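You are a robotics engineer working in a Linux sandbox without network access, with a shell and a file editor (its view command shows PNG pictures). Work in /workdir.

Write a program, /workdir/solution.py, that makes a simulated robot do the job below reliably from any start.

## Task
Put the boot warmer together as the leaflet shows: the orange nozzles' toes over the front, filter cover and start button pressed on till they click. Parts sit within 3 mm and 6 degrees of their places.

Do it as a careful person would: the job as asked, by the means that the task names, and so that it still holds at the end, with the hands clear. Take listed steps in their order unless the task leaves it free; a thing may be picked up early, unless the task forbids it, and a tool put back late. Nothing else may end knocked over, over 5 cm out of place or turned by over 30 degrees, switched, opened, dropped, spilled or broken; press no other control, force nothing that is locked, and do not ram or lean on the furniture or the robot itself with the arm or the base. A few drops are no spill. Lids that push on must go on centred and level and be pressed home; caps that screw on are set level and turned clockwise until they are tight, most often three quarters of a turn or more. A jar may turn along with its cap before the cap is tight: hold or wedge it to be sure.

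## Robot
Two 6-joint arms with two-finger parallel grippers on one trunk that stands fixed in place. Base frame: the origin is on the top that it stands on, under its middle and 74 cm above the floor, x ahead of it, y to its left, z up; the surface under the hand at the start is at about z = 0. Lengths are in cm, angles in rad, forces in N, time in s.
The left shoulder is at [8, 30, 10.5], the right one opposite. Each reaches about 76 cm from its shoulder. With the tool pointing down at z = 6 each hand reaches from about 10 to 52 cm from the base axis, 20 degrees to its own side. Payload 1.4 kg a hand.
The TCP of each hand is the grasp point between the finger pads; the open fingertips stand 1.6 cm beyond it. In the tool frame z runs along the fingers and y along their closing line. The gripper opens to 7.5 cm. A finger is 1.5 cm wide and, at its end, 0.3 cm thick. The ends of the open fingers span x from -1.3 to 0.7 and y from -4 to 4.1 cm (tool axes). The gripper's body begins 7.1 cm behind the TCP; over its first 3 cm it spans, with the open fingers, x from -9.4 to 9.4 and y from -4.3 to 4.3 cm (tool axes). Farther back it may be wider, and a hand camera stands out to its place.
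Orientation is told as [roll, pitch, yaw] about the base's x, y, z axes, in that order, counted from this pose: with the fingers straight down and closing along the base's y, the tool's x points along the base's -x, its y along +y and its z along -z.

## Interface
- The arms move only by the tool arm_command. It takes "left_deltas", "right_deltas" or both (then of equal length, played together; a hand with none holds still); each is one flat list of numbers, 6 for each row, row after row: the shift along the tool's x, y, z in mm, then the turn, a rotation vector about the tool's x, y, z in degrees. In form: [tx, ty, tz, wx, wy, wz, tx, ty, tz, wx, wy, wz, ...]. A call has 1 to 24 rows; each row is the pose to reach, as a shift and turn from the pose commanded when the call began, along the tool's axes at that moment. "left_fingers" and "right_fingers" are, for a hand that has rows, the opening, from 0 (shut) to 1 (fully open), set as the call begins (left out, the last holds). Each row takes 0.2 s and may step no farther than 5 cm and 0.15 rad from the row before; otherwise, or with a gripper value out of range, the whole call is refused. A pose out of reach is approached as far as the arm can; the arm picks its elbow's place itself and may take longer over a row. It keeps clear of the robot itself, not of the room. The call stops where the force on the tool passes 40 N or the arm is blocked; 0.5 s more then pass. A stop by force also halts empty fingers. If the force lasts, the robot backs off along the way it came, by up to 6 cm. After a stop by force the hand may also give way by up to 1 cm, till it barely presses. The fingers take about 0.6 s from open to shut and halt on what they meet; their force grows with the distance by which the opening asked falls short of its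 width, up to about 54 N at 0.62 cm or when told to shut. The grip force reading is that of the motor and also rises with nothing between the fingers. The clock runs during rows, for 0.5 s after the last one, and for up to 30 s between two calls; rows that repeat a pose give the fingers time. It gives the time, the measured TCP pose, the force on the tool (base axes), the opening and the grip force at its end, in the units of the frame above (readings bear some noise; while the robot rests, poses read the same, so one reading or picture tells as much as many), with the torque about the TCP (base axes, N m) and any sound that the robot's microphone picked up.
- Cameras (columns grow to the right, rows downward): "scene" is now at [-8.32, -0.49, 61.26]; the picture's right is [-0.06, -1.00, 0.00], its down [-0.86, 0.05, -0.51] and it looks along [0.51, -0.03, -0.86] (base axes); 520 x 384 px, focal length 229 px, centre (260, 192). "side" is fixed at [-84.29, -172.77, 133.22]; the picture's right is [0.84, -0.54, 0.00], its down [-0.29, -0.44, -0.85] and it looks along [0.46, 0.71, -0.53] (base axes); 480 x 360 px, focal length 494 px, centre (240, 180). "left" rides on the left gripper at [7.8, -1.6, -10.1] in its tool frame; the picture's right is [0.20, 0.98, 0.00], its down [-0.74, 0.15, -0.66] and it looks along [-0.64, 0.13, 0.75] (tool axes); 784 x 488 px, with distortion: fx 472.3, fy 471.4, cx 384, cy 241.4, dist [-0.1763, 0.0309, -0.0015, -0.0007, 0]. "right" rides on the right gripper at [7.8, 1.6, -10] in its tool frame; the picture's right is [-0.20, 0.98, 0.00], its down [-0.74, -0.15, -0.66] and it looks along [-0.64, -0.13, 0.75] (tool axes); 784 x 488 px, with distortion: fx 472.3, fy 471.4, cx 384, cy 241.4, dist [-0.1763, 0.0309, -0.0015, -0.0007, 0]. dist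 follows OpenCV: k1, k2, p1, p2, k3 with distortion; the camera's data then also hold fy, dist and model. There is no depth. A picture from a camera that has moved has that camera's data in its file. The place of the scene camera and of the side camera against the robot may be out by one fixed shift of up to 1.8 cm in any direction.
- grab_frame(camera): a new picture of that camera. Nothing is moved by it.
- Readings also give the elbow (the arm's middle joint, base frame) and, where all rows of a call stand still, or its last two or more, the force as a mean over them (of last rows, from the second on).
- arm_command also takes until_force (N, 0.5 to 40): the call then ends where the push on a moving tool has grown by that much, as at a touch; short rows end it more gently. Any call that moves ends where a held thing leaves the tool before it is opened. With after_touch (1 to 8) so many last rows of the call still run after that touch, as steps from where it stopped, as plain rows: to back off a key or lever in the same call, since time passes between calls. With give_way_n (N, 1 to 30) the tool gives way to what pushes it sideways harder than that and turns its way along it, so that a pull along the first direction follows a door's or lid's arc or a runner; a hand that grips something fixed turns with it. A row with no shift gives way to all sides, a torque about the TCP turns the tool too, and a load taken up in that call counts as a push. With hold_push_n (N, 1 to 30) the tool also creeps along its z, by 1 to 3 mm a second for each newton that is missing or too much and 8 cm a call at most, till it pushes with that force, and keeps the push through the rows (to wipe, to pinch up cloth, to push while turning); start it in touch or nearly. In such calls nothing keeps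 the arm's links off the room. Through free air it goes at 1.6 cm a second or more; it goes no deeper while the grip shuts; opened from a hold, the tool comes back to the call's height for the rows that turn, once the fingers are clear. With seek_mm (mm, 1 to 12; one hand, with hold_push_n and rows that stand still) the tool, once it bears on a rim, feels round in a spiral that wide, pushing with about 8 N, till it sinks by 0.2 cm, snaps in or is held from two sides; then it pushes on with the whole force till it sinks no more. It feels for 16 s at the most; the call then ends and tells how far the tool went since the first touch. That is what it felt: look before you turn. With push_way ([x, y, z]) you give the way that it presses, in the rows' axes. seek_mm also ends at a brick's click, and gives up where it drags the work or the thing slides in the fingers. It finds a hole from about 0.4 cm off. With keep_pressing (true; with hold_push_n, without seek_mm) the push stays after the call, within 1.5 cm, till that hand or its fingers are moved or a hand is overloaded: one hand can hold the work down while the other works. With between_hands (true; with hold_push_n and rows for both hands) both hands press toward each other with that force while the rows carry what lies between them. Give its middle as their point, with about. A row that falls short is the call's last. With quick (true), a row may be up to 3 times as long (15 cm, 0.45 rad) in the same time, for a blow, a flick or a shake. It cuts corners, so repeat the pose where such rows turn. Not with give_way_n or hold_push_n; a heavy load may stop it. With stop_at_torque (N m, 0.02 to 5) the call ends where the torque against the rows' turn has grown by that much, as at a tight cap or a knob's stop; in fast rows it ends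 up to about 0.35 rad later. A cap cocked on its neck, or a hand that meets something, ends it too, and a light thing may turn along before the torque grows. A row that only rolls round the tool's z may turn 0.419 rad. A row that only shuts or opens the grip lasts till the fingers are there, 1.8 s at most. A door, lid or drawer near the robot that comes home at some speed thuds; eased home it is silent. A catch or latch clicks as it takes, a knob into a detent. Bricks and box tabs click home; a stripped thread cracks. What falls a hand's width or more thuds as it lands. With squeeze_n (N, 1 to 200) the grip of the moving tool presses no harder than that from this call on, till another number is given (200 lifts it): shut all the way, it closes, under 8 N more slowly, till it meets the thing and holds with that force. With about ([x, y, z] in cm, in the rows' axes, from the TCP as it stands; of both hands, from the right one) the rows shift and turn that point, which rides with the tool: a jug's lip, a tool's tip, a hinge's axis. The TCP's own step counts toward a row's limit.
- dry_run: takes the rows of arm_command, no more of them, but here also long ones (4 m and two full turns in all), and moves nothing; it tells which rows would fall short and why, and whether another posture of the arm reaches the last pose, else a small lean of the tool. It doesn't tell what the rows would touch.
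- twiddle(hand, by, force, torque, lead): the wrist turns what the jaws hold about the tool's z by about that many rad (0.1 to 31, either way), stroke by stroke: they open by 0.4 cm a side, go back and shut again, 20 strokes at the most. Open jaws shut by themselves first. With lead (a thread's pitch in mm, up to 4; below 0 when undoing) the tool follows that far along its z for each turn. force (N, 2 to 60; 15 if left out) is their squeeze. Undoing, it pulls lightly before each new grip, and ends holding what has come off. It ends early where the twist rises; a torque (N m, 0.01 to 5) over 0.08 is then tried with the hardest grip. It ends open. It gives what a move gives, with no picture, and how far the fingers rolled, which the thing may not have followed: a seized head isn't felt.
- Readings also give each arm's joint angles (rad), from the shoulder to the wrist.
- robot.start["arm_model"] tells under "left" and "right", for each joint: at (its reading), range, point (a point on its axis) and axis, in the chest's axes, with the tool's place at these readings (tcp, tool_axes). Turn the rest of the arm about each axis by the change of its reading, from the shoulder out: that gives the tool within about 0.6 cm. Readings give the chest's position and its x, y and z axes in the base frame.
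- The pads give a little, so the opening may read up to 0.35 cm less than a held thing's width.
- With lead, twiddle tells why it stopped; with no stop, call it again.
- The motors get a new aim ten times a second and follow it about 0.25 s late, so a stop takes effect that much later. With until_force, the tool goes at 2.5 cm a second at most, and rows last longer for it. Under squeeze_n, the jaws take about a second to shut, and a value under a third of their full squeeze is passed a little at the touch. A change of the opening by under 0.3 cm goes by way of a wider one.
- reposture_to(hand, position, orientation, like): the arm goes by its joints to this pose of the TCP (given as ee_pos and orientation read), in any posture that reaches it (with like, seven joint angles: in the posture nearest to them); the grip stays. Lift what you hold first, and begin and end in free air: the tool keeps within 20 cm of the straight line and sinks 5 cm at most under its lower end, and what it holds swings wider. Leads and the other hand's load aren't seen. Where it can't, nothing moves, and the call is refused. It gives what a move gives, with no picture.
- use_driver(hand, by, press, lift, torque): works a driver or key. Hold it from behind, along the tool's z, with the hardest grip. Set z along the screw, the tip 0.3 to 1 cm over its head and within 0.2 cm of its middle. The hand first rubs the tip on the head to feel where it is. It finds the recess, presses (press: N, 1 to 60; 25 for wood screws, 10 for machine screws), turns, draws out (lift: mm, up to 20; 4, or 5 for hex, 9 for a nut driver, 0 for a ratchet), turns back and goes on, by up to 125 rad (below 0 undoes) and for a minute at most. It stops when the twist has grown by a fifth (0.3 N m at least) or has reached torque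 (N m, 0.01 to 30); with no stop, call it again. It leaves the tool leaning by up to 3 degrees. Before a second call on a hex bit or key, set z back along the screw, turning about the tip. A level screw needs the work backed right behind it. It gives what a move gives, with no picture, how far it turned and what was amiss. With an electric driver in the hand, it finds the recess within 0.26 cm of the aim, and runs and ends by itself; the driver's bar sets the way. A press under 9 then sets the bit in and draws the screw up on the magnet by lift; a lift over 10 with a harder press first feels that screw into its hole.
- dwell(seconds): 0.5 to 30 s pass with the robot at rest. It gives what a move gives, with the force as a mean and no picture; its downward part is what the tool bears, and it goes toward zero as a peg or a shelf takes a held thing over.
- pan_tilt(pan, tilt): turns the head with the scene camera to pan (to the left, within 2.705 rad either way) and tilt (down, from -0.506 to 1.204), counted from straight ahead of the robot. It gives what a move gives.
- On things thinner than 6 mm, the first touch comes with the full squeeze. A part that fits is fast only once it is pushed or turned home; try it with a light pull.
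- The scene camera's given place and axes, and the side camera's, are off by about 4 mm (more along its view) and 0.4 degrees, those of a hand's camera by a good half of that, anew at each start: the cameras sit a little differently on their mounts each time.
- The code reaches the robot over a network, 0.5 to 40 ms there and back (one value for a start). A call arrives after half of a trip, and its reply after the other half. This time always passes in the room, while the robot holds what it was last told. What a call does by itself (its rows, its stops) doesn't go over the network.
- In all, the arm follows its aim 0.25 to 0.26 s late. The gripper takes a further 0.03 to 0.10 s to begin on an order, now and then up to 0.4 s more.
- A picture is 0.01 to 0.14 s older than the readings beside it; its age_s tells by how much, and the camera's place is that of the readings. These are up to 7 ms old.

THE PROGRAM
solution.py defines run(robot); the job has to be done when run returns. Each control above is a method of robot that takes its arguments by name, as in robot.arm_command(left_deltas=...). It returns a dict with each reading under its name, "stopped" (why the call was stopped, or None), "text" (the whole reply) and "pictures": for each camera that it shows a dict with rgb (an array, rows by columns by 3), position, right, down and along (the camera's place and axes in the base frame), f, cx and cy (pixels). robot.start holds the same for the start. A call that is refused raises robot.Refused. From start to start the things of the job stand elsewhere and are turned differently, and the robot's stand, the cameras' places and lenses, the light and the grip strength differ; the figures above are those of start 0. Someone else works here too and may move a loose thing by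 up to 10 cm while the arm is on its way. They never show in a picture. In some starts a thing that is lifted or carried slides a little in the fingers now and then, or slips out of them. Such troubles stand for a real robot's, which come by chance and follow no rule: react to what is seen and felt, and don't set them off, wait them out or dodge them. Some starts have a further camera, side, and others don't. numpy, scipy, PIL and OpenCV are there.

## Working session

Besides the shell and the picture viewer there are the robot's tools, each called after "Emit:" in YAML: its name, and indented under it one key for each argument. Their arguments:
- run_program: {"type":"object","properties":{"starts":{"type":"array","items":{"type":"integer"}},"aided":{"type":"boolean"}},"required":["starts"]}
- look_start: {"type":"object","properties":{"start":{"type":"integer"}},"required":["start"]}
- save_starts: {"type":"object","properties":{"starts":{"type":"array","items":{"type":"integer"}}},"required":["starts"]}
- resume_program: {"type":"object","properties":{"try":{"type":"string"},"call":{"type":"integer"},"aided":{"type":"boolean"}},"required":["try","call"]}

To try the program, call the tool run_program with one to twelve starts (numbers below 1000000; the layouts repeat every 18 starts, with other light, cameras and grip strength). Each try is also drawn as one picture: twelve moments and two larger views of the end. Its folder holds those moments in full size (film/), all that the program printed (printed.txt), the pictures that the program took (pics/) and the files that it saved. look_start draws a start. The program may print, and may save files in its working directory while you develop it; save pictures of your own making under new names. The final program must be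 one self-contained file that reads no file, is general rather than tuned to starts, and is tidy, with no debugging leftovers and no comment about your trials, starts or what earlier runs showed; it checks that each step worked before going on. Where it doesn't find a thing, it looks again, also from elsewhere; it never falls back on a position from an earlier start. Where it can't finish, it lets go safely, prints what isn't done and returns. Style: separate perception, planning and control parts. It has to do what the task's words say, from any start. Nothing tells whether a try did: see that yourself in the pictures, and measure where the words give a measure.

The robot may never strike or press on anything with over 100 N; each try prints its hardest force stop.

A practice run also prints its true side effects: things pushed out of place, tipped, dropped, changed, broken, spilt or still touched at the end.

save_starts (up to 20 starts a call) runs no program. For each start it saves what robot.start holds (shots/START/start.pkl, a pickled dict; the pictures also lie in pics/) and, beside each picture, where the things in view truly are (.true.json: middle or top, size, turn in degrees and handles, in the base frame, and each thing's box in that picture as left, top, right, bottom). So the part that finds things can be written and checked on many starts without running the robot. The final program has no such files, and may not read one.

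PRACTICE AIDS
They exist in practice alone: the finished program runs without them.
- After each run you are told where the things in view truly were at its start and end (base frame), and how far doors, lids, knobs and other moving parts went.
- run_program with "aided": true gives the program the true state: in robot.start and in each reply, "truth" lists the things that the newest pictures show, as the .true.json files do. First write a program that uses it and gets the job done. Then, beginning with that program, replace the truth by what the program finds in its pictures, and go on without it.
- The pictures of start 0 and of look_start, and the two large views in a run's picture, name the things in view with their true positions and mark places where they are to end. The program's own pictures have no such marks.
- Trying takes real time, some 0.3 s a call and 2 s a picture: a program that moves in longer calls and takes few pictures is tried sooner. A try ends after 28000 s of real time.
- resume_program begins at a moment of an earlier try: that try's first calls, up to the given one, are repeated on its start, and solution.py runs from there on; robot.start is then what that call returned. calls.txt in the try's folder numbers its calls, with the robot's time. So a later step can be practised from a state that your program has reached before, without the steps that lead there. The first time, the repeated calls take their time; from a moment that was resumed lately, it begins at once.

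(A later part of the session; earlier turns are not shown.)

Emit:
run_program:
  starts: [162,163,164,165,166,167,168,169]
  aided: true

```text
start 162: the program ran to its end; ended at 819 s after 509 calls; force stops 0; side effects: none; picture: runs/025_start162/film.png
truly, at the start (base frame, cm): boot warmer base middle [32.5, -10.4, 3.6], turned -169.0 degrees; drip pan middle [35.4, 7.9, 0.8], turned -3.0 degrees; long grey tube middle [45.7, 22.8, 5.2], turned 136.0 degrees; long grey tube middle [7.7, 14.9, 5.2], turned -146.0 degrees; long grey tube middle [17.3, -38.9, 5.2], turned 23.0 degrees; long grey tube middle [50.1, -42.5, 5.2], turned -57.0 degrees; short black tube middle [25.3, 36.1, 3.7], turned -178.0 degrees; orange boot nozzle middle [23.5, 16.8, 3.2], turned -104.0 degrees; teal glove nozzle middle [37.9, 19.4, 3.4], turned -91.0 degrees; short black tube middle [22.8, -28.9, 3.7], turned -133.0 degrees; orange boot nozzle middle [29.6, -44.0, 3.2], turned -95.0 degrees; teal glove nozzle middle [35.8, -37.5, 3.4], turned -76.0 degrees; air filter middle [30.3, -28.5, 1.6], turned -110.0 degrees; cedar cartridge middle [49.7, -34.7, 1.6], turned -58.0 degrees; filter cover middle [40.5, -51.3, 1.9], turned 95.0 degrees; start button middle [23.7, 23.0, 0.9], turned -87.0 degrees
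truly, at the end (base frame, cm): boot warmer base middle [32.5, -10.4, 3.6], turned -169.0 degrees; drip pan middle [33.4, -14.6, 5.8], turned 11.0 degrees; long grey tube middle [22.7, -16.6, 10.6], turned 63.0 degrees; long grey tube middle [36.9, -13.9, 10.6], turned 152.0 degrees; long grey tube middle [29.8, -15.2, 10.6], turned 122.0 degrees; long grey tube middle [44.0, -12.4, 10.6], turned -17.0 degrees; short black tube middle [22.7, -16.6, 17.6], turned 64.0 degrees; orange boot nozzle middle [22.5, -15.4, 22.6], turned -169.0 degrees; teal glove nozzle middle [29.9, -15.2, 17.3], turned -118.0 degrees; short black tube middle [43.9, -12.4, 17.6], turned -103.0 degrees; orange boot nozzle middle [43.7, -11.1, 22.6], turned -168.0 degrees; teal glove nozzle middle [36.8, -13.9, 17.3], turned -17.0 degrees; air filter middle [40.5, -3.9, 6.6], turned -68.0 degrees; cedar cartridge middle [36.2, -4.8, 6.6], turned -3.0 degrees; filter cover middle [38.4, -4.3, 6.9], turned -169.0 degrees; start button middle [22.2, -7.4, 5.9], turned 155.0 degrees
Setback: the left arm cannot reach that far.
Setback: the orange nozzle is not where it was.
The boot warmer is put together.

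start 163: the program ran to its end; ended at 854 s after 501 calls; force stops 0; side effects: none; picture: runs/025_start163/film.png
truly, at the start (base frame, cm): boot warmer base middle [34.3, 18.4, 3.6], turned 167.0 degrees; drip pan middle [41.3, 38.7, 0.8], turned -2.0 degrees; long grey tube middle [46.4, 48.1, 5.2], turned 176.0 degrees; long grey tube middle [14.7, 61.9, 5.2], turned 14.0 degrees; long grey tube middle [48.3, -5.2, 5.2], turned 18.0 degrees; long grey tube middle [34.6, 2.4, 5.2], turned -92.0 degrees; short black tube middle [33.5, 64.7, 3.7], turned 137.0 degrees; orange boot nozzle middle [21.3, 42.4, 3.2], turned -68.0 degrees; teal glove nozzle middle [22.6, 51.0, 3.4], turned -91.0 degrees; short black tube middle [30.8, -21.3, 3.7], turned -166.0 degrees; orange boot nozzle middle [26.0, -14.6, 3.2], turned -104.0 degrees; teal glove nozzle middle [41.5, -7.2, 3.4], turned -170.0 degrees; air filter middle [20.1, 1.4, 1.6], turned -96.0 degrees; cedar cartridge middle [48.1, 1.0, 1.6], turned 35.0 degrees; filter cover middle [44.5, -21.5, 1.9], turned 173.0 degrees; start button middle [26.0, 57.4, 0.9], turned -128.0 degrees
truly, at the end (base frame, cm): boot warmer base middle [34.3, 18.4, 3.6], turned 167.0 degrees; drip pan middle [33.4, 14.3, 5.8], turned -13.0 degrees; long grey tube middle [29.8, 15.1, 10.6], turned 125.0 degrees; long grey tube middle [43.9, 12.0, 10.6], turned -84.0 degrees; long grey tube middle [22.8, 16.7, 10.6], turned 63.0 degrees; long grey tube middle [36.9, 13.5, 10.6], turned -76.0 degrees; short black tube middle [22.8, 16.7, 17.6], turned 47.0 degrees; orange boot nozzle middle [23.1, 18.0, 22.6], turned 168.0 degrees; teal glove nozzle middle [29.8, 15.1, 17.3], turned -180.0 degrees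; short black tube middle [43.9, 11.9, 17.6], turned -97.0 degrees; orange boot nozzle middle [44.2, 13.1, 22.6], turned 168.0 degrees; teal glove nozzle middle [36.9, 13.5, 17.3], turned -158.0 degrees; air filter middle [44.3, 21.1, 6.6], turned -52.0 degrees; filter cover middle [42.1, 21.6, 6.9], turned -13.0 degrees; start button middle [26.1, 25.4, 5.9], turned 167.0 degrees; green lace peg middle [31.2, -52.2, 1.4], turned -90.0 degrees
truly, parts that move: light switch rocker turns from -7 (shut) to 7 (open) degrees: 7 at the start, 7 to 7 on the way, 7 at the end
Setback: the filter cover has moved.
Setback: the black tube is not where it should be.
The boot warmer is put together.

start 164: the program ran to its end; ended at 729 s after 437 calls; force stops 0; side effects: none; picture: runs/025_start164/film.png
truly, at the start (base frame, cm): boot warmer base middle [16.3, 1.2, 3.6], turned -85.0 degrees; drip pan middle [35.0, 1.0, 0.8], turned 84.0 degrees; long grey tube middle [46.9, 5.9, 5.2], turned -43.0 degrees; long grey tube middle [20.4, 24.0, 5.2], turned 67.0 degrees; long grey tube middle [20.7, -20.1, 5.2], turned 155.0 degrees; long grey tube middle [40.5, -52.1, 5.2], turned -28.0 degrees; short black tube middle [36.8, 40.9, 3.7], turned 125.0 degrees; orange boot nozzle middle [29.5, 23.4, 3.2], turned -83.0 degrees; teal glove nozzle middle [37.7, 33.0, 3.4], turned 122.0 degrees; short black tube middle [55.8, -32.8, 3.7], turned 13.0 degrees; orange boot nozzle middle [37.9, -32.5, 3.2], turned -76.0 degrees; teal glove nozzle middle [40.2, -20.8, 3.4], turned -115.0 degrees; air filter middle [30.1, -32.0, 1.6], turned -81.0 degrees; cedar cartridge middle [25.6, -41.8, 1.6], turned 73.0 degrees; filter cover middle [34.9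, -42.4, 1.9], turned -87.0 degrees; start button middle [22.4, 32.2, 0.9], turned -85.0 degrees
truly, at the end (base frame, cm): boot warmer base middle [16.3, 1.2, 3.6], turned -85.0 degrees; drip pan middle [20.4, 1.5, 5.8], turned 95.0 degrees; long grey tube middle [19.6, 12.3, 10.6], turned -68.0 degrees; long grey tube middle [21.3, -9.2, 10.6], turned -8.0 degrees; long grey tube middle [20.2, 5.2, 10.6], turned -161.0 degrees; long grey tube middle [20.7, -2.1, 10.6], turned 79.0 degrees; short black tube middle [19.5, 12.3, 17.6], turned 53.0 degrees; orange boot nozzle middle [18.2, 12.1, 22.6], turned -84.0 degrees; teal glove nozzle middle [20.7, -2.1, 17.3], turned 35.0 degrees; short black tube middle [21.4, -9.2, 17.6], turned 71.0 degrees; orange boot nozzle middle [20.1, -9.3, 22.6], turned -86.0 degrees; teal glove nozzle middle [20.2, 5.2, 17.3], turned -64.0 degrees; air filter middle [10.7, 9.9, 6.6], turned 7.0 degrees; cedar cartridge middle [11.0, 5.5, 6.6], turned -179.0 degrees; filter cover middle [10.9, 7.8, 6.9], turned 94.0 degrees; start button middle [12.1, -8.7, 5.9], turned 162.0 degrees
Setback: the left arm was stopped in row 4 (left hand): the held thing left the tool; the commanded pose is now the measured one.
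The orange nozzle has fallen.
The boot warmer is put together.

start 165: the program ran to its end; ended at 806 s after 478 calls; force stops 0; side effects: none; picture: runs/025_start165/film.png
truly, at the start (base frame, cm): boot warmer base middle [26.1, 3.2, 3.6], turned 157.0 degrees; drip pan middle [37.8, 26.9, 0.8], turned 0.0 degrees; long grey tube middle [16.7, 25.8, 5.2], turned 24.0 degrees; long grey tube middle [45.4, 48.0, 5.2], turned -82.0 degrees; long grey tube middle [43.6, -15.6, 5.2], turned 140.0 degrees; long grey tube middle [28.0, -23.7, 5.2], turned 77.0 degrees; short black tube middle [13.1, 47.6, 3.7], turned -138.0 degrees; orange boot nozzle middle [21.4, 36.8, 3.2], turned -99.0 degrees; teal glove nozzle middle [36.2, 36.8, 3.4], turned -87.0 degrees; short black tube middle [42.8, -44.4, 3.7], turned 139.0 degrees; orange boot nozzle middle [39.2, -23.6, 3.2], turned -100.0 degrees; teal glove nozzle middle [34.5, -15.9, 3.4], turned 99.0 degrees; air filter middle [21.6, -14.6, 1.6], turned -120.0 degrees; cedar cartridge middle [48.8, -24.1, 1.6], turned -51.0 degrees; filter cover middle [25.2, -32.4, 1.9], turned -9.0 degrees; start button middle [28.7, 37.8, 0.9], turned -63.0 degrees
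truly, at the end (base frame, cm): boot warmer base middle [26.1, 3.2, 3.6], turned 157.0 degrees; drip pan middle [24.5, -0.6, 5.8], turned -23.0 degrees; long grey tube middle [14.5, 3.6, 10.6], turned -173.0 degrees; long grey tube middle [27.8, -2.0, 10.6], turned -163.0 degrees; long grey tube middle [21.2, 0.8, 10.6], turned -172.0 degrees; long grey tube middle [34.5, -4.8, 10.6], turned 97.0 degrees; short black tube middle [14.5, 3.6, 17.6], turned 47.0 degrees; orange boot nozzle middle [15.0, 4.8, 22.6], turned 158.0 degrees; teal glove nozzle middle [27.8, -2.0, 17.3], turned -168.0 degrees; short black tube middle [34.5, -4.8, 17.6], turned -124.0 degrees; orange boot nozzle middle [34.9, -3.5, 22.6], turned 158.0 degrees; teal glove nozzle middle [21.1, 0.8, 17.3], turned 158.0 degrees; air filter middle [36.3, 4.1, 6.6], turned -105.0 degrees; cedar cartridge middle [32.3, 5.9, 6.6], turned -16.0 degrees; filter cover middle [34.4, 5.0, 6.9], turned 157.0 degrees; start button middle [19.3, 11.5, 5.9], turned -117.0 degrees
Setback: the orange nozzle has moved.
The boot warmer is put together.

start 166: the program ran to its end; ended at 784 s after 523 calls; force stops 0; side effects: none; picture: runs/025_start166/film.png
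truly, at the start (base frame, cm): boot warmer base middle [40.0, 7.3, 3.6], turned -91.0 degrees; drip pan middle [37.6, 28.1, 0.8], turned 0.0 degrees; long grey tube middle [48.3, 35.7, 5.2], turned 42.0 degrees; long grey tube middle [22.3, 19.9, 5.2], turned -11.0 degrees; long grey tube middle [43.3, -14.5, 5.2], turned 71.0 degrees; long grey tube middle [28.6, -39.4, 5.2], turned -124.0 degrees; short black tube middle [54.8, 50.6, 3.7], turned 37.0 degrees; orange boot nozzle middle [21.8, 36.3, 3.2], turned -113.0 degrees; teal glove nozzle middle [36.9, 35.3, 3.4], turned -92.0 degrees; short black tube middle [45.3, -38.7, 3.7], turned 28.0 degrees; orange boot nozzle middle [41.8, -24.5, 3.2], turned -50.0 degrees; teal glove nozzle middle [33.8, -16.3, 3.4], turned -18.0 degrees; air filter middle [18.3, -8.2, 1.6], turned -123.0 degrees; cedar cartridge middle [57.9, -25.7, 1.6], turned -9.0 degrees; filter cover middle [19.3, -26.0, 1.9], turned -24.0 degrees; start button middle [32.2, 43.4, 0.9], turned -78.0 degrees
truly, at the end (base frame, cm): boot warmer base middle [40.0, 7.3, 3.6], turned -91.0 degrees; drip pan middle [44.1, 7.1, 5.8], turned 89.0 degrees; long grey tube middle [44.5, 18.0, 10.6], turned 18.0 degrees; long grey tube middle [44.3, 10.8, 10.6], turned 5.0 degrees; long grey tube middle [44.1, 3.6, 10.6], turned 80.0 degrees; long grey tube middle [43.9, -3.6, 10.6], turned -62.0 degrees; short black tube middle [44.5, 17.9, 17.6], turned 5.0 degrees; orange boot nozzle middle [43.3, 17.9, 22.6], turned -91.0 degrees; teal glove nozzle middle [44.1, 3.6, 17.3], turned -126.0 degrees; short black tube middle [44.0, -3.6, 17.6], turned 83.0 degrees; orange boot nozzle middle [42.6, -3.6, 22.6], turned -91.0 degrees; teal glove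 nozzle middle [44.4, 10.7, 17.3], turned 25.0 degrees; air filter middle [35.5, 16.6, 6.6], turned -70.0 degrees; cedar cartridge middle [35.3, 12.1, 6.6], turned 39.0 degrees; filter cover middle [35.4, 14.4, 6.9], turned 89.0 degrees; start button middle [34.8, -2.1, 5.9], turned -163.0 degrees
The boot warmer is put together.

start 167: the program ran to its end; ended at 861 s after 534 calls; force stops 0; side effects: none; picture: runs/025_start167/film.png
truly, at the start (base frame, cm): boot warmer base middle [28.0, -20.6, 3.6], turned 7.0 degrees; drip pan middle [37.6, -4.7, 0.8], turned 4.0 degrees; long grey tube middle [44.4, 6.6, 5.2], turned -19.0 degrees; long grey tube middle [15.0, 10.7, 5.2], turned -37.0 degrees; long grey tube middle [17.1, -40.5, 5.2], turned 160.0 degrees; long grey tube middle [32.4, -38.0, 5.2], turned 163.0 degrees; short black tube middle [14.3, -2.7, 3.7], turned 164.0 degrees; orange boot nozzle middle [27.9, 6.8, 3.2], turned -88.0 degrees; teal glove nozzle middle [39.1, 15.3, 3.4], turned -94.0 degrees; short black tube middle [44.0, -35.6, 3.7], turned -25.0 degrees; orange boot nozzle middle [38.0, -55.7, 3.2], turned 105.0 degrees; teal glove nozzle middle [40.5, -45.2, 3.4], turned -119.0 degrees; air filter middle [30.0, -50.2, 1.6], turned -65.0 degrees; cedar cartridge middle [57.0, -55.1, 1.6], turned -108.0 degrees; filter cover middle [20.5, -64.4, 1.9], turned -37.0 degrees; start button middle [30.4, 15.3, 0.9], turned -21.0 degrees
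truly, at the end (base frame, cm): boot warmer base middle [28.0, -20.6, 3.6], turned 7.0 degrees; drip pan middle [27.6, -16.5, 5.8], turned 7.0 degrees; long grey tube middle [16.8, -17.7, 10.6], turned -62.0 degrees; long grey tube middle [38.2, -15.2, 10.6], turned -94.0 degrees; long grey tube middle [24.0, -16.9, 10.6], turned -97.0 degrees; long grey tube middle [31.1, -16.1, 10.6], turned -163.0 degrees; short black tube middle [16.8, -17.8, 17.6], turned 156.0 degrees; orange boot nozzle middle [16.9, -19.1, 22.6], turned 7.0 degrees; teal glove nozzle middle [24.1, -16.9, 17.3], turned -158.0 degrees; short black tube middle [38.2, -15.2, 17.6], turned -34.0 degrees; orange boot nozzle middle [38.3, -16.6, 22.6], turned 6.0 degrees; teal glove nozzle middle [31.1, -16.1, 17.3], turned -82.0 degrees; air filter middle [19.5, -26.5, 6.6], turned -33.0 degrees; cedar cartridge middle [23.9, -26.0, 6.6], turned -55.0 degrees; filter cover middle [21.6, -26.2, 6.9], turned 7.0 degrees; start button middle [38.0, -24.5, 5.9], turned -77.0 degrees
Setback: the cedar cartridge has moved.
Setback: the cedar cartridge does not go in.
The boot warmer is put together.

start 168: the program ran to its end; ended at 784 s after 482 calls; force stops 0; side effects: none; picture: runs/025_start168/film.png
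truly, at the start (base frame, cm): boot warmer base middle [18.9, 4.1, 3.6], turned 80.0 degrees; drip pan middle [31.9, 25.7, 0.8], turned -2.0 degrees; long grey tube middle [61.3, 41.6, 5.2], turned 158.0 degrees; long grey tube middle [33.1, 52.9, 5.2], turned -170.0 degrees; long grey tube middle [51.8, -32.8, 5.2], turned 90.0 degrees; long grey tube middle [40.8, 1.1, 5.2], turned -144.0 degrees; short black tube middle [41.5, 14.5, 3.7], turned 22.0 degrees; orange boot nozzle middle [24.6, 34.6, 3.2], turned -95.0 degrees; teal glove nozzle middle [37.5, 40.4, 3.4], turned 48.0 degrees; short black tube middle [41.1, -37.1, 3.7], turned 103.0 degrees; orange boot nozzle middle [41.4, -27.7, 3.2], turned -97.0 degrees; teal glove nozzle middle [40.9, -6.0, 3.4], turned -64.0 degrees; air filter middle [32.7, -16.5, 1.6], turned -119.0 degrees; cedar cartridge middle [14.6, -22.6, 1.6], turned -115.0 degrees; filter cover middle [23.2, -28.3, 1.9], turned 13.0 degrees; start button middle [29.7, 41.4, 0.9], turned -120.0 degrees
truly, at the end (base frame, cm): boot warmer base middle [18.9, 4.1, 3.6], turned 80.0 degrees; drip pan middle [14.8, 4.7, 5.8], turned -100.0 degrees; long grey tube middle [13.0, -5.8, 10.6], turned 56.0 degrees; long grey tube middle [16.7, 15.5, 10.6], turned 104.0 degrees; long grey tube middle [14.1, 1.3, 10.6], turned 167.0 degrees; long grey tube middle [15.4, 8.3, 10.6], turned -103.0 degrees; short black tube middle [16.7, 15.5, 17.6], turned 8.0 degrees; orange boot nozzle middle [14.3, -6.1, 22.6], turned 80.0 degrees; teal glove nozzle middle [15.4, 8.3, 17.3], turned -22.0 degrees; short black tube middle [13.0, -5.8, 17.6], turned -173.0 degrees; orange boot nozzle middle [18.0, 15.3, 22.6], turned 80.0 degrees; teal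 glove nozzle middle [14.1, 1.3, 17.3], turned -91.0 degrees; air filter middle [22.1, -5.8, 6.6], turned -148.0 degrees; cedar cartridge middle [22.9, -1.4, 6.6], turned -171.0 degrees; filter cover middle [22.4, -3.6, 6.9], turned 80.0 degrees; start button middle [25.5, 12.6, 5.9], turned 124.0 degrees
Setback: the air filter is not where it was.
The boot warmer is put together.

start 169: the program ran to its end; ended at 765 s after 453 calls; force stops 0; side effects: none; picture: runs/025_start169/film.png
truly, at the start (base frame, cm): boot warmer base middle [35.8, 5.6, 3.6], turned -90.0 degrees; drip pan middle [37.6, 28.8, 0.8], turned 0.0 degrees; long grey tube middle [11.6, 12.7, 5.2], turned -112.0 degrees; long grey tube middle [25.9, 49.6, 5.2], turned -22.0 degrees; long grey tube middle [18.2, 3.5, 5.2], turned -48.0 degrees; long grey tube middle [10.7, -5.8, 5.2], turned -57.0 degrees; short black tube middle [46.0, 44.2, 3.7], turned 9.0 degrees; orange boot nozzle middle [17.6, 34.7, 3.2], turned -98.0 degrees; teal glove nozzle middle [45.6, 38.2, 3.4], turned -93.0 degrees; short black tube middle [49.1, -18.2, 3.7], turned 51.0 degrees; orange boot nozzle middle [29.8, -22.6, 3.2], turned -30.0 degrees; teal glove nozzle middle [40.2, -18.3, 3.4], turned 130.0 degrees; air filter middle [19.1, -15.8, 1.6], turned -73.0 degrees; cedar cartridge middle [21.5, -28.4, 1.6], turned 90.0 degrees; filter cover middle [37.7, -37.7, 1.9], turned -93.0 degrees; start button middle [33.5, 41.5, 0.9], turned 3.0 degrees
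truly, at the end (base frame, cm): boot warmer base middle [35.8, 5.6, 3.6], turned -90.0 degrees; drip pan middle [40.1, 5.5, 5.8], turned -90.0 degrees; long grey tube middle [40.0, -5.2, 10.6], turned 175.0 degrees; long grey tube middle [40.0, 16.4, 10.6], turned -99.0 degrees; long grey tube middle [40.0, 2.0, 10.6], turned -48.0 degrees; long grey tube middle [40.1, 9.2, 10.6], turned -33.0 degrees; short black tube middle [40.1, 16.4, 17.6], turned -19.0 degrees; orange boot nozzle middle [38.9, -5.2, 22.6], turned -90.0 degrees; teal glove nozzle middle [40.1, 9.2, 17.3], turned 164.0 degrees; short black tube middle [40.1, -5.2, 17.6], turned 89.0 degrees; orange boot nozzle middle [38.8, 16.4, 22.6], turned -91.0 degrees; teal glove nozzle middle [40.1, 2.0, 17.3], turned -158.0 degrees; air filter middle [31.0, 14.7, 6.6], turned -13.0 degrees; cedar cartridge middle [31.1, 10.2, 6.6], turned -169.0 degrees; filter cover middle [31.0, 12.6, 6.9], turned 90.0 degrees; start button middle [30.8, -3.9, 5.9], turned -72.0 degrees
Setback: the left arm was held up.
The boot warmer is put together.
```

```bash
cd /workdir; ls runs | tail -20; wc -l src/*; python3 dev/vd.py runs/025* 2>&1 | tail -30
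```

```text
022_start155
022_start156
023_start146
023_start157
023_start158
023_start159
023_start160
023_start161
024_start146
024_start158
024_start160
024_start161
025_start162
025_start163
025_start164
025_start165
025_start166
025_start167
025_start168
025_start169
   160 src/10_geometry.py
   389 src/20_models.py
   906 src/30_perception.py
   451 src/40_planning.py
   141 src/50_control.py
   415 src/60_job.py
  2462 total
runs/025_start162 OK  xy 0.13 z 0.05 toes [1.0, 0.0]  | Setback: the left arm cannot reach that far. Setback: the orange nozzle is not where it was. The boot warmer is put together.
runs/025_start163 BAD xy 0.14 z 0.05 toes [1.0, 1.0] ['unseen cedar cartridge'] | Setback: the filter cover has moved. Setback: the black tube is not where it should be. The boot warmer is put together.
runs/025_start164 OK  xy 0.13 z 0.05 toes [1.0, -1.0]  | Setback: the left arm was stopped in row 4 (left hand): the held thing left the tool; the commanded pose is now the measured one. The orange nozzle has fallen. The boot warmer is put together.
runs/025_start165 OK  xy 0.19 z 0.05 toes [1.0, 1.0]  | Setback: the orange nozzle has moved. The boot warmer is put together.
runs/025_start166 OK  xy 0.26 z 0.05 toes [0.0, 0.0]  | The boot warmer is put together.
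runs/025_start167 OK  xy 0.21 z 0.05 toes [0.0, -1.0]  | Setback: the cedar cartridge has moved. Setback: the cedar cartridge does not go in. The boot warmer is put together.
runs/025_start168 OK  xy 0.15 z 0.05 toes [0.0, 0.0]  | Setback: the air filter is not where it was. The boot warmer is put together.
runs/025_start169 OK  xy 0.20 z 0.05 toes [-1.0, 0.0]  | Setback: the left arm was held up. The boot warmer is put together.
```

```bash
cd /workdir; cat src/60_job.py
```

```text
class Job:
    """Puts the parts together, one move a round; each round begins with a check of the whole scene."""

    MOST_ROUNDS, MOST_VIEWS, MOST_TRIES, MOST_FAILURES, MOST_IMPASSES = 70, 16, 6, 12, 2
    UNSEEN_HEIGHT = 8.5

    def __init__(self, robot):
        self.robot = robot
        self.world = World(robot.start)
        self.planner = Planner(self.world)
        self.arms = {hand: Arm(robot, hand, self.planner) for hand in self.world.hands}
        self.steps, self.slots = self.world.steps, self.world.slots
        self.transfer = None   # the move of the part that a hand holds
        self.attempts = []     # hand, body and grasp (None for a press) of what was tried and has not worked
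        self.uncalibrated, self.sought, self.impasses = list(self.world.hands), None, 0
        dbg.start(self)  #dbg

    def aversion(self, hand, body, grasp):
        """Extra cost of what resembles a failed attempt; it stays below that of setting a part down on the way."""
        failed = [tried for by, what, tried in self.attempts if by is hand and what is body and (tried is None) == (grasp is None)]
        total = sum(0.7 + (grasp is not None and np.allclose(tried.tool, grasp.tool, atol=0.25)) for tried in failed)
        return STOP_COST * np.tanh(total / STOP_COST)

    # Looking

    def look(self, camera, subject=None):
        """Takes a picture and refines what it shows; also tells whether that includes the subject."""
        reply = self.robot.grab_frame(camera=camera.name)
        dbg.frame(reply)  #dbg
        sight = self.world.sight(camera, reply["pictures"][camera.name])
        seen = self.world.refresh(sight, subject)
        dbg.looked(self, sight)  #dbg
        if subject and subject.lost:
            self.world.give_up(subject)
            self.world.discover(sight)
        return sight, seen

    def visit(self, target, distance, subject=None, side=0.0):
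        """Looks at a point with the nearer free hand that can; returns its sight, or None."""
        hands = [hand for hand in self.world.hands if not hand.held]
        for hand in sorted(hands, key=lambda hand: norm(target - hand.kinematics.origin)):
            if not self.world.other(hand).held:
                self.arms[self.world.other(hand)].park()
            q = self.planner.viewpoint(hand, target, distance, subject, side, margin=6.0)
            if q is not None:
                self.arms[hand].travel(q, FULL_OPENING)
                return self.look(hand.camera, subject)[0]
        return None

    def search(self, overview, finds):
        """Looks from elsewhere for what is missing: where it last was, then wherever it may be hidden.

        What turns up after it was lost gets a second look from another side.
        """
        chances = SearchMap(self.world, overview)
        chances.note(finds, 60)
        for kind in KINDS:
            for body in self.world.adrift(kind):
                body.doubted = True
        for side in np.resize([0, 40, -40], self.MOST_VIEWS) * DEG:
            subject = next(iter(self.world.doubted()), None)
            if subject:
                subject.doubted = False
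            elif not self.world.missing():
                break
            sight = self.visit(subject.middle() if subject else chances.best_spot(), 30 if subject else 34, subject, side)
            if sight is not None:
                finds = self.world.discover(sight)
                chances.rule_out(sight)
                chances.note(finds, 30)
                dbg.found(self)  #dbg

    def calibrate(self, arm):
        """Learns an arm's errors from a few views of the base."""
        for distance, side, tilt in ((34, 0, 30), (26, 45, 20), (26, -45, 40)):
            q = self.planner.viewpoint(arm.hand, self.world.base.middle(), distance, self.world.base, side * DEG, tilt * DEG, 5.0)
            if q is not None:
                arm.travel(q)
                sight, _ = self.look(arm.hand.camera)
                self.world.see_robot(sight)
                self.world.discover(sight)
        arm.park()

    def sits(self, body, slot, above=0.0):
        aside, height, angle = self.planner.misfit(body, slot)
        dbg.log(f"  misfit {body.kind.name} {aside:.2f} {height:.2f} {angle / DEG:.1f}") if aside < 3 and (above or aside > 0.2 or abs(height) > 0.3 or angle > 2 * DEG) else None  #dbg
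        return not body.lost and aside < 0.45 and height < 0.5 + above and angle < 4 * DEG

    def check_slots(self):
        """Finds out which slots are filled; a part that seems not to sit gets a closer look."""
        for slot in reversed(self.slots):
            body = slot.part
            if body in self.world.on_base() and not self.sits(body, slot):
                body.pin(self.world.base, slot.seat)
                if not any(above.below is slot and above.part for above in self.slots):
                    self.visit(body.middle(), 19 + body.shape.radius, body)
            slot.part = next((other for other in self.world.on_base() if other.kind is slot.kind and self.sits(other, slot)), None)
            if slot.part and not slot.part.seated:
                slot.part.pin(self.world.base, slot.seat)
            if body and body is not slot.part:
                body.seated = body.latched = False
                raise Setback(f"the {slot.kind.name} is not in its place")

    def check_grip(self):
        """Finds out whether the part that was being carried is still in the fingers."""
        arm, body = self.arms[self.transfer.hand], self.transfer.body
        arm.grip(0)
        if arm.hand.opening < 1.0:
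            print(f"The {body.kind.name} has fallen.")
            body.set_down(shift(*body.middle()[:2]) @ body.kind.rests()[0], 3.0, 30)
            body.lost = True
            arm.hand.held = self.transfer = None

    def review(self):
        """Gets the empty hands out of the way and brings all that is known up to date."""
        if self.transfer:
            self.check_grip()
        for arm in self.arms.values():
            arm.back_off() if arm.hand.held else arm.park()
        sight, _ = self.look(self.world.scene_camera)
        if not self.world.bodies:
            self.world.see_robot(sight)
        finds = self.world.discover(sight)
        dbg.found(self)  #dbg
        try:
            self.planner.floor = self.UNSEEN_HEIGHT if self.world.missing() else 0.0
            while self.uncalibrated and BASE not in self.world.missing() and not self.transfer:
                self.calibrate(self.arms[self.uncalibrated.pop()])
            if self.world.doubted() or self.world.missing() not in ([], self.sought):
                self.search(sight, finds)
                self.world.discover(sight, caution=0.0)
        finally:
            self.planner.floor = 0.0
        self.sought = self.world.missing()
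        if BASE in self.sought or self.uncalibrated and not self.transfer:
            self.sought = None
            raise Setback("the base was not to be seen")
        self.check_slots()
        for arm in self.arms.values():
            if not arm.hand.held:
                arm.park()

    # Handling

    def pick(self, transfer):
        """Takes hold of a part and lifts it."""
        arm, hand, body, grasp = self.arms[transfer.hand], transfer.hand, transfer.body, transfer.grasp
        planned = transfer.pick_pose()
        arm.travel(arm.joints_for(planned @ shift(z=-STANDOFF)), grasp.wide)
        seen = False
        for back in (2.5, 0.0):
            body.loosen(0.05 * body.slack())
            seen |= self.look(hand.camera, body)[1]
            if not seen and back == 0:
                self.world.give_up(body)
            if body.lost:
                if self.aversion(hand, body, grasp) > 2:
                    hand.doubt()
                    self.uncalibrated.append(hand)
                raise Setback(f"the {body.kind.name} is not where it was")
            if norm(to_twist(inverse(planned) @ transfer.pick_pose()) * np.repeat([1, 8], 3)) > 2.0:
                raise Setback(f"the {body.kind.name} has moved")
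            arm.glide(transfer.pick_pose() @ shift(z=-back))
        arm.settle(transfer.pick_pose(), 0.13)
        arm.expect(transfer.pick_pose(), 0.7)
        slip = to_twist(inverse(hand.pose()) @ transfer.pick_pose()) * [1, 0, 1, 0, 1, 0]
        arm.grip(0)
        if not -0.5 < hand.opening - grasp.width < 0.3:
            arm.grip(grasp.wide)
            body.loosen(body.slack())
            raise Setback(f"the fingers did not close on the {body.kind.name} as they should")
        local = from_twist(slip) @ inverse(grasp.tool)
        body.attach(hand, local, reframe(spreads((0.3, 0.1, 0.3), (1.5, 3, 1.5)), inverse(local)))
        body.seated = body.latched = False
        hand.held, self.transfer = body, transfer
        for slot in self.slots:
            slot.part = None if slot.part is body else slot.part
        arm.glide(shift(z=LIFT) @ hand.pose())
        dbg.fault(self, "lift", transfer)  #dbg
        body.loosen(0.1 * body.slack())
        if not self.look(hand.camera, body)[1] and body.lost:
            raise Setback(f"the {body.kind.name} has not come up with the fingers")

    def let_go(self, transfer):
        self.arms[transfer.hand].grip(transfer.grasp.loose)
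        transfer.hand.held = self.transfer = None

    def withdraw(self, transfer):
        """Draws the open fingers back from a part and looks at it."""
        transfer.body.loosen(0.05 * transfer.body.slack())
        self.arms[transfer.hand].glide(transfer.hand.pose() @ shift(z=-STANDOFF))
        return self.look(transfer.hand.camera, transfer.body)[1]

    def set_down(self, transfer):
        """Puts the held part on the table."""
        arm, hand, body = self.arms[transfer.hand], transfer.hand, transfer.body
        arm.travel(arm.joints_for(shift(z=LIFT) @ transfer.goal @ inverse(body.local)))
        self.look(hand.camera, body)
        for height in (1.0, 0.3, -0.15):
            arm.glide(shift(z=height) @ transfer.goal @ inverse(body.local), 0.6)
        self.let_go(transfer)
        body.set_down(transfer.goal, 0.4, 3)
        self.withdraw(transfer)

    def watch(self, transfer, cameras):
        """Measures how the held part stands to the base."""
        transfer.body.loosen(0.1 * transfer.body.slack())
        self.world.base.loosen(self.world.base.sliding(0.05, 0.2))
        for camera in cameras:
            self.look(camera, transfer.body if camera is transfer.hand.camera else None)
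        if transfer.body.lost or self.world.base.lost:
            raise Setback(f"the {(transfer.body if transfer.body.lost else self.world.base).kind.name} is not where it should be")

    def second_camera(self, transfer):
        """Brings the free hand to where it sees the held part from the side; else the head's camera has to do."""
        hand = self.world.other(transfer.hand)
        q = self.planner.cross_view(hand, transfer.body)
        if q is None or self.planner.path(hand, q) is None:
            return self.world.scene_camera
        self.arms[hand].travel(q, FULL_OPENING)
        return hand.camera

    def insert(self, transfer):
        """Lines the held part up with its slot and lowers it; where it catches, lifts it and tries again."""
        arm, hand, body, slot = self.arms[transfer.hand], transfer.hand, transfer.body, transfer.slot
        facing = turn("z", yaw_of(inverse(self.planner.seat(slot)) @ transfer.goal))

        def tool_at(height):
            return shift(*nudge, height) @ self.planner.seat(slot) @ facing @ inverse(body.local)

        def sinks_to(height):
            for _ in range(2):
                arm.glide(tool_at(height), 0.35, tolerance=3.0)
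                if self.planner.misfit(body, slot)[1] < height + 0.4:
                    return True
            return False

        hover, cameras, nudge = slot.depth + slot.hurdle + HOVER, [hand.camera], np.zeros(2)
        arm.travel(arm.joints_for(tool_at(hover)))
        dbg.fault(self, "hover", transfer)  #dbg
        for attempt in range(self.MOST_TRIES):
            if len(cameras) == 1 and (slot.fiddly or attempt):
                cameras.append(self.second_camera(transfer))
            self.watch(transfer, cameras)
            self.check_room(transfer, tool_at(hover if attempt == 0 else slot.depth + 1), tool_at(slot.drop + 0.6))
            if attempt == 0:
                arm.settle(tool_at(hover - 1), 0.5, tries=2)
            arm.glide(tool_at(slot.depth + 0.5))
            self.watch(transfer, cameras)
            arm.settle(tool_at(slot.depth + 0.4), 0.15, body.local[:3, 3])
            if sinks_to(slot.depth - 0.75):
                if slot.depth - 0.75 > slot.drop:
                    sinks_to(slot.drop - 0.1)
                self.watch(transfer, cameras)
                if self.sits(body, slot, slot.drop):
                    return
            nudge = self.planner.nudge(hand, body, attempt)
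            arm.relax()
            arm.settle(shift(z=slot.depth + 1 - self.planner.misfit(body, slot)[1]) @ hand.pose(), 0.25, tries=2)
        raise Setback(f"the {body.kind.name} does not go in")

    def check_room(self, transfer, start, end):
        """Makes sure that the hand is where it was meant to be and has a free way between two poses."""
        hand = transfer.hand
        q = np.array([self.arms[hand].joints_for(tool) for tool in between(start, end, np.linspace(0, 1, 4))])
        if norm(start[:3, 3] - hand.pose()[:3, 3]) > 3.0 or self.planner.clearance(hand, q, hand.opening).min() < -0.1:
            raise Setback(f"the {transfer.body.kind.name} or its place has shifted")

    def put_in(self, transfer):
        """Puts the held part into its slot and checks that it stays there."""
        body, slot = transfer.body, transfer.slot
        self.insert(transfer)
        self.let_go(transfer)
        body.pin(self.world.base, slot.seat)
        slot.part = body
        self.world.base.loosen(self.world.base.sliding(0.2, 0.7))
        self.withdraw(transfer)
        if not self.sits(body, slot):
            raise Setback(f"the {body.kind.name} seems not to have stayed in its place")

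    def press(self, body, hand, tool):
        """Presses a part home with the shut fingers, harder and harder until it clicks."""
        arm = self.arms[hand]
        self.attempts.append((hand, body, None))
        arm.travel(arm.joints_for(shift(z=LIFT) @ body.pose() @ tool), FULL_OPENING)
        before = body.middle()
        if not self.look(hand.camera, body)[1] and body.lost or norm(body.middle() - before) > 1.5:
            raise Setback(f"the {body.kind.name} is not where it was")
        arm.grip(0)
        arm.glide(shift(z=0.8) @ body.pose() @ tool)
        arm.settle(shift(z=0.6) @ body.pose() @ tool, 0.2, FINGER_TIP[1])
        arm.glide(shift(z=-0.3) @ body.pose() @ tool, 0.35)
        for force in range(8, 33, 6):
            if not body.latched:
                arm.push(force, FINGER_TIP[1])
        arm.relax()
        arm.glide(shift(z=LIFT) @ hand.pose())
        self.world.base.loosen(self.world.base.sliding(0.2, 0.7))
        if not body.latched:
            raise Setback(f"the {body.kind.name} has not clicked")

    # Deciding

    def open_slots(self):
        """What is left of the first step that is not done."""
        return next(filter(None, ([slot for slot in step if not slot.done] for step in self.steps)), [])

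    def choose(self, slots, loose):
        """The next move toward filling the slots with loose parts; what lies astray on the base is taken first."""
        strays = [body for body in loose if body.parent is self.world.base]
        if strays:
            loose = [max(strays, key=lambda body: body.middle()[2])]
        slots = [slot for slot in slots if any(body.kind is slot.kind for body in loose)]
        if slots:
            slot = self.planner.hardest_slot(slots, loose)
            loose = [body for body in loose if body.kind is slot.kind]
            transfer = self.planner.transfer(loose, slot, self.aversion)
        elif strays:
            transfer = self.planner.detour(loose[0], 1.4, 10, None, self.aversion)
        else:
            raise Impasse("a part is not to be found")
        if transfer is None or not np.isfinite(transfer.cost):
            transfer = next(filter(None, (self.planner.make_room(body, self.aversion) for body in loose)), None)
        if transfer is None:
            raise Impasse(f"there is no way to take the {loose[0].kind.name} to its place")
        return transfer

    def advance(self, slots):
        """Makes one move toward finishing the slots."""
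        unlatched = [slot for slot in slots if slot.part]
        if self.transfer:
            hand, body = self.transfer.hand, self.transfer.body
            hopeful = not body.lost and self.aversion(hand, body, self.transfer.grasp) < 2
            transfer = self.planner.onward(self.transfer, [slot for slot in slots if hopeful and not slot.part])
            if transfer is None:
                raise Impasse(f"there is no place for the {body.kind.name}")
        elif unlatched:
            body = unlatched[0].part
            presses = sum(what is body and grasp is None for _, what, grasp in self.attempts)
            if presses % 3 < 2 and (plan := self.planner.press_pose(body, self.aversion)):
                return self.press(body, *plan)
            self.attempts.append((None, body, None))
            transfer = self.choose(unlatched[:1], [body])
        else:
            seated = [slot.part for slot in self.slots]
            transfer = self.choose(slots, [body for body in self.world.bodies
                                           if body.kind.grips and body.located and body not in seated])
        dbg.transfer(transfer)  #dbg
        if sum(what is transfer.body for _, what, _ in self.attempts) >= self.MOST_FAILURES:
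            raise Impasse(f"the {transfer.body.kind.name} will not go into its place")
        self.attempts.append((transfer.hand, transfer.body, transfer.grasp))
        if not self.transfer:
            self.pick(transfer)
        self.transfer = transfer
        self.put_in(transfer) if transfer.slot else self.set_down(transfer)
        self.attempts.pop()

    def reconsider(self, impasse):
        """Doubts the poses of the parts that are due, and has them sought anew, before giving up."""
        self.impasses += 1
        if self.impasses > self.MOST_IMPASSES:
            raise impasse
        for body in self.world.bodies:
            if not body.seated and any(slot.kind is body.kind for slot in self.open_slots()):
                self.world.give_up(body)
        self.sought = None

    def assemble(self):
        for arm in self.arms.values():
            arm.rise()
        self.go_on()

    def go_on(self):
        for _ in range(self.MOST_ROUNDS):
            dbg.checkpoint(self)  #dbg
            try:
                self.review()
                if not self.open_slots() and not self.transfer:
                    return
                self.advance(self.open_slots())
            except (Setback, self.robot.Refused) as setback:
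                print(f"Setback: {setback}.")
                dbg.log("SETBACK", setback)  #dbg
            except Impasse as impasse:
                dbg.log("IMPASSE", impasse)  #dbg
                self.reconsider(impasse)
        raise Impasse("there were too many setbacks")

    def finish(self):
        """Sets down what is still held, takes the hands away and tells what is not done."""
        for _ in range(3):
            try:
                if self.transfer and (transfer := self.planner.onward(self.transfer, [])):
                    self.set_down(transfer)
                for arm in self.arms.values():
                    if not arm.hand.held:
                        arm.park()
                break
            except (Setback, self.robot.Refused) as setback:
                print(f"Setback: {setback}.")
        left = [slot.kind.name for slot in self.slots if not slot.done]
        print("Not done: " + ", ".join(left) + "." if left else "The boot warmer is put together.")


def run(robot):
    if dbg.experiment(robot, globals()): return  #dbg
    job = Job(robot)
    try:
        job.assemble()
    except (Impasse, Setback, robot.Refused) as reason:
        print(f"Cannot go on: {reason}.")
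    finally:
        job.finish()
```

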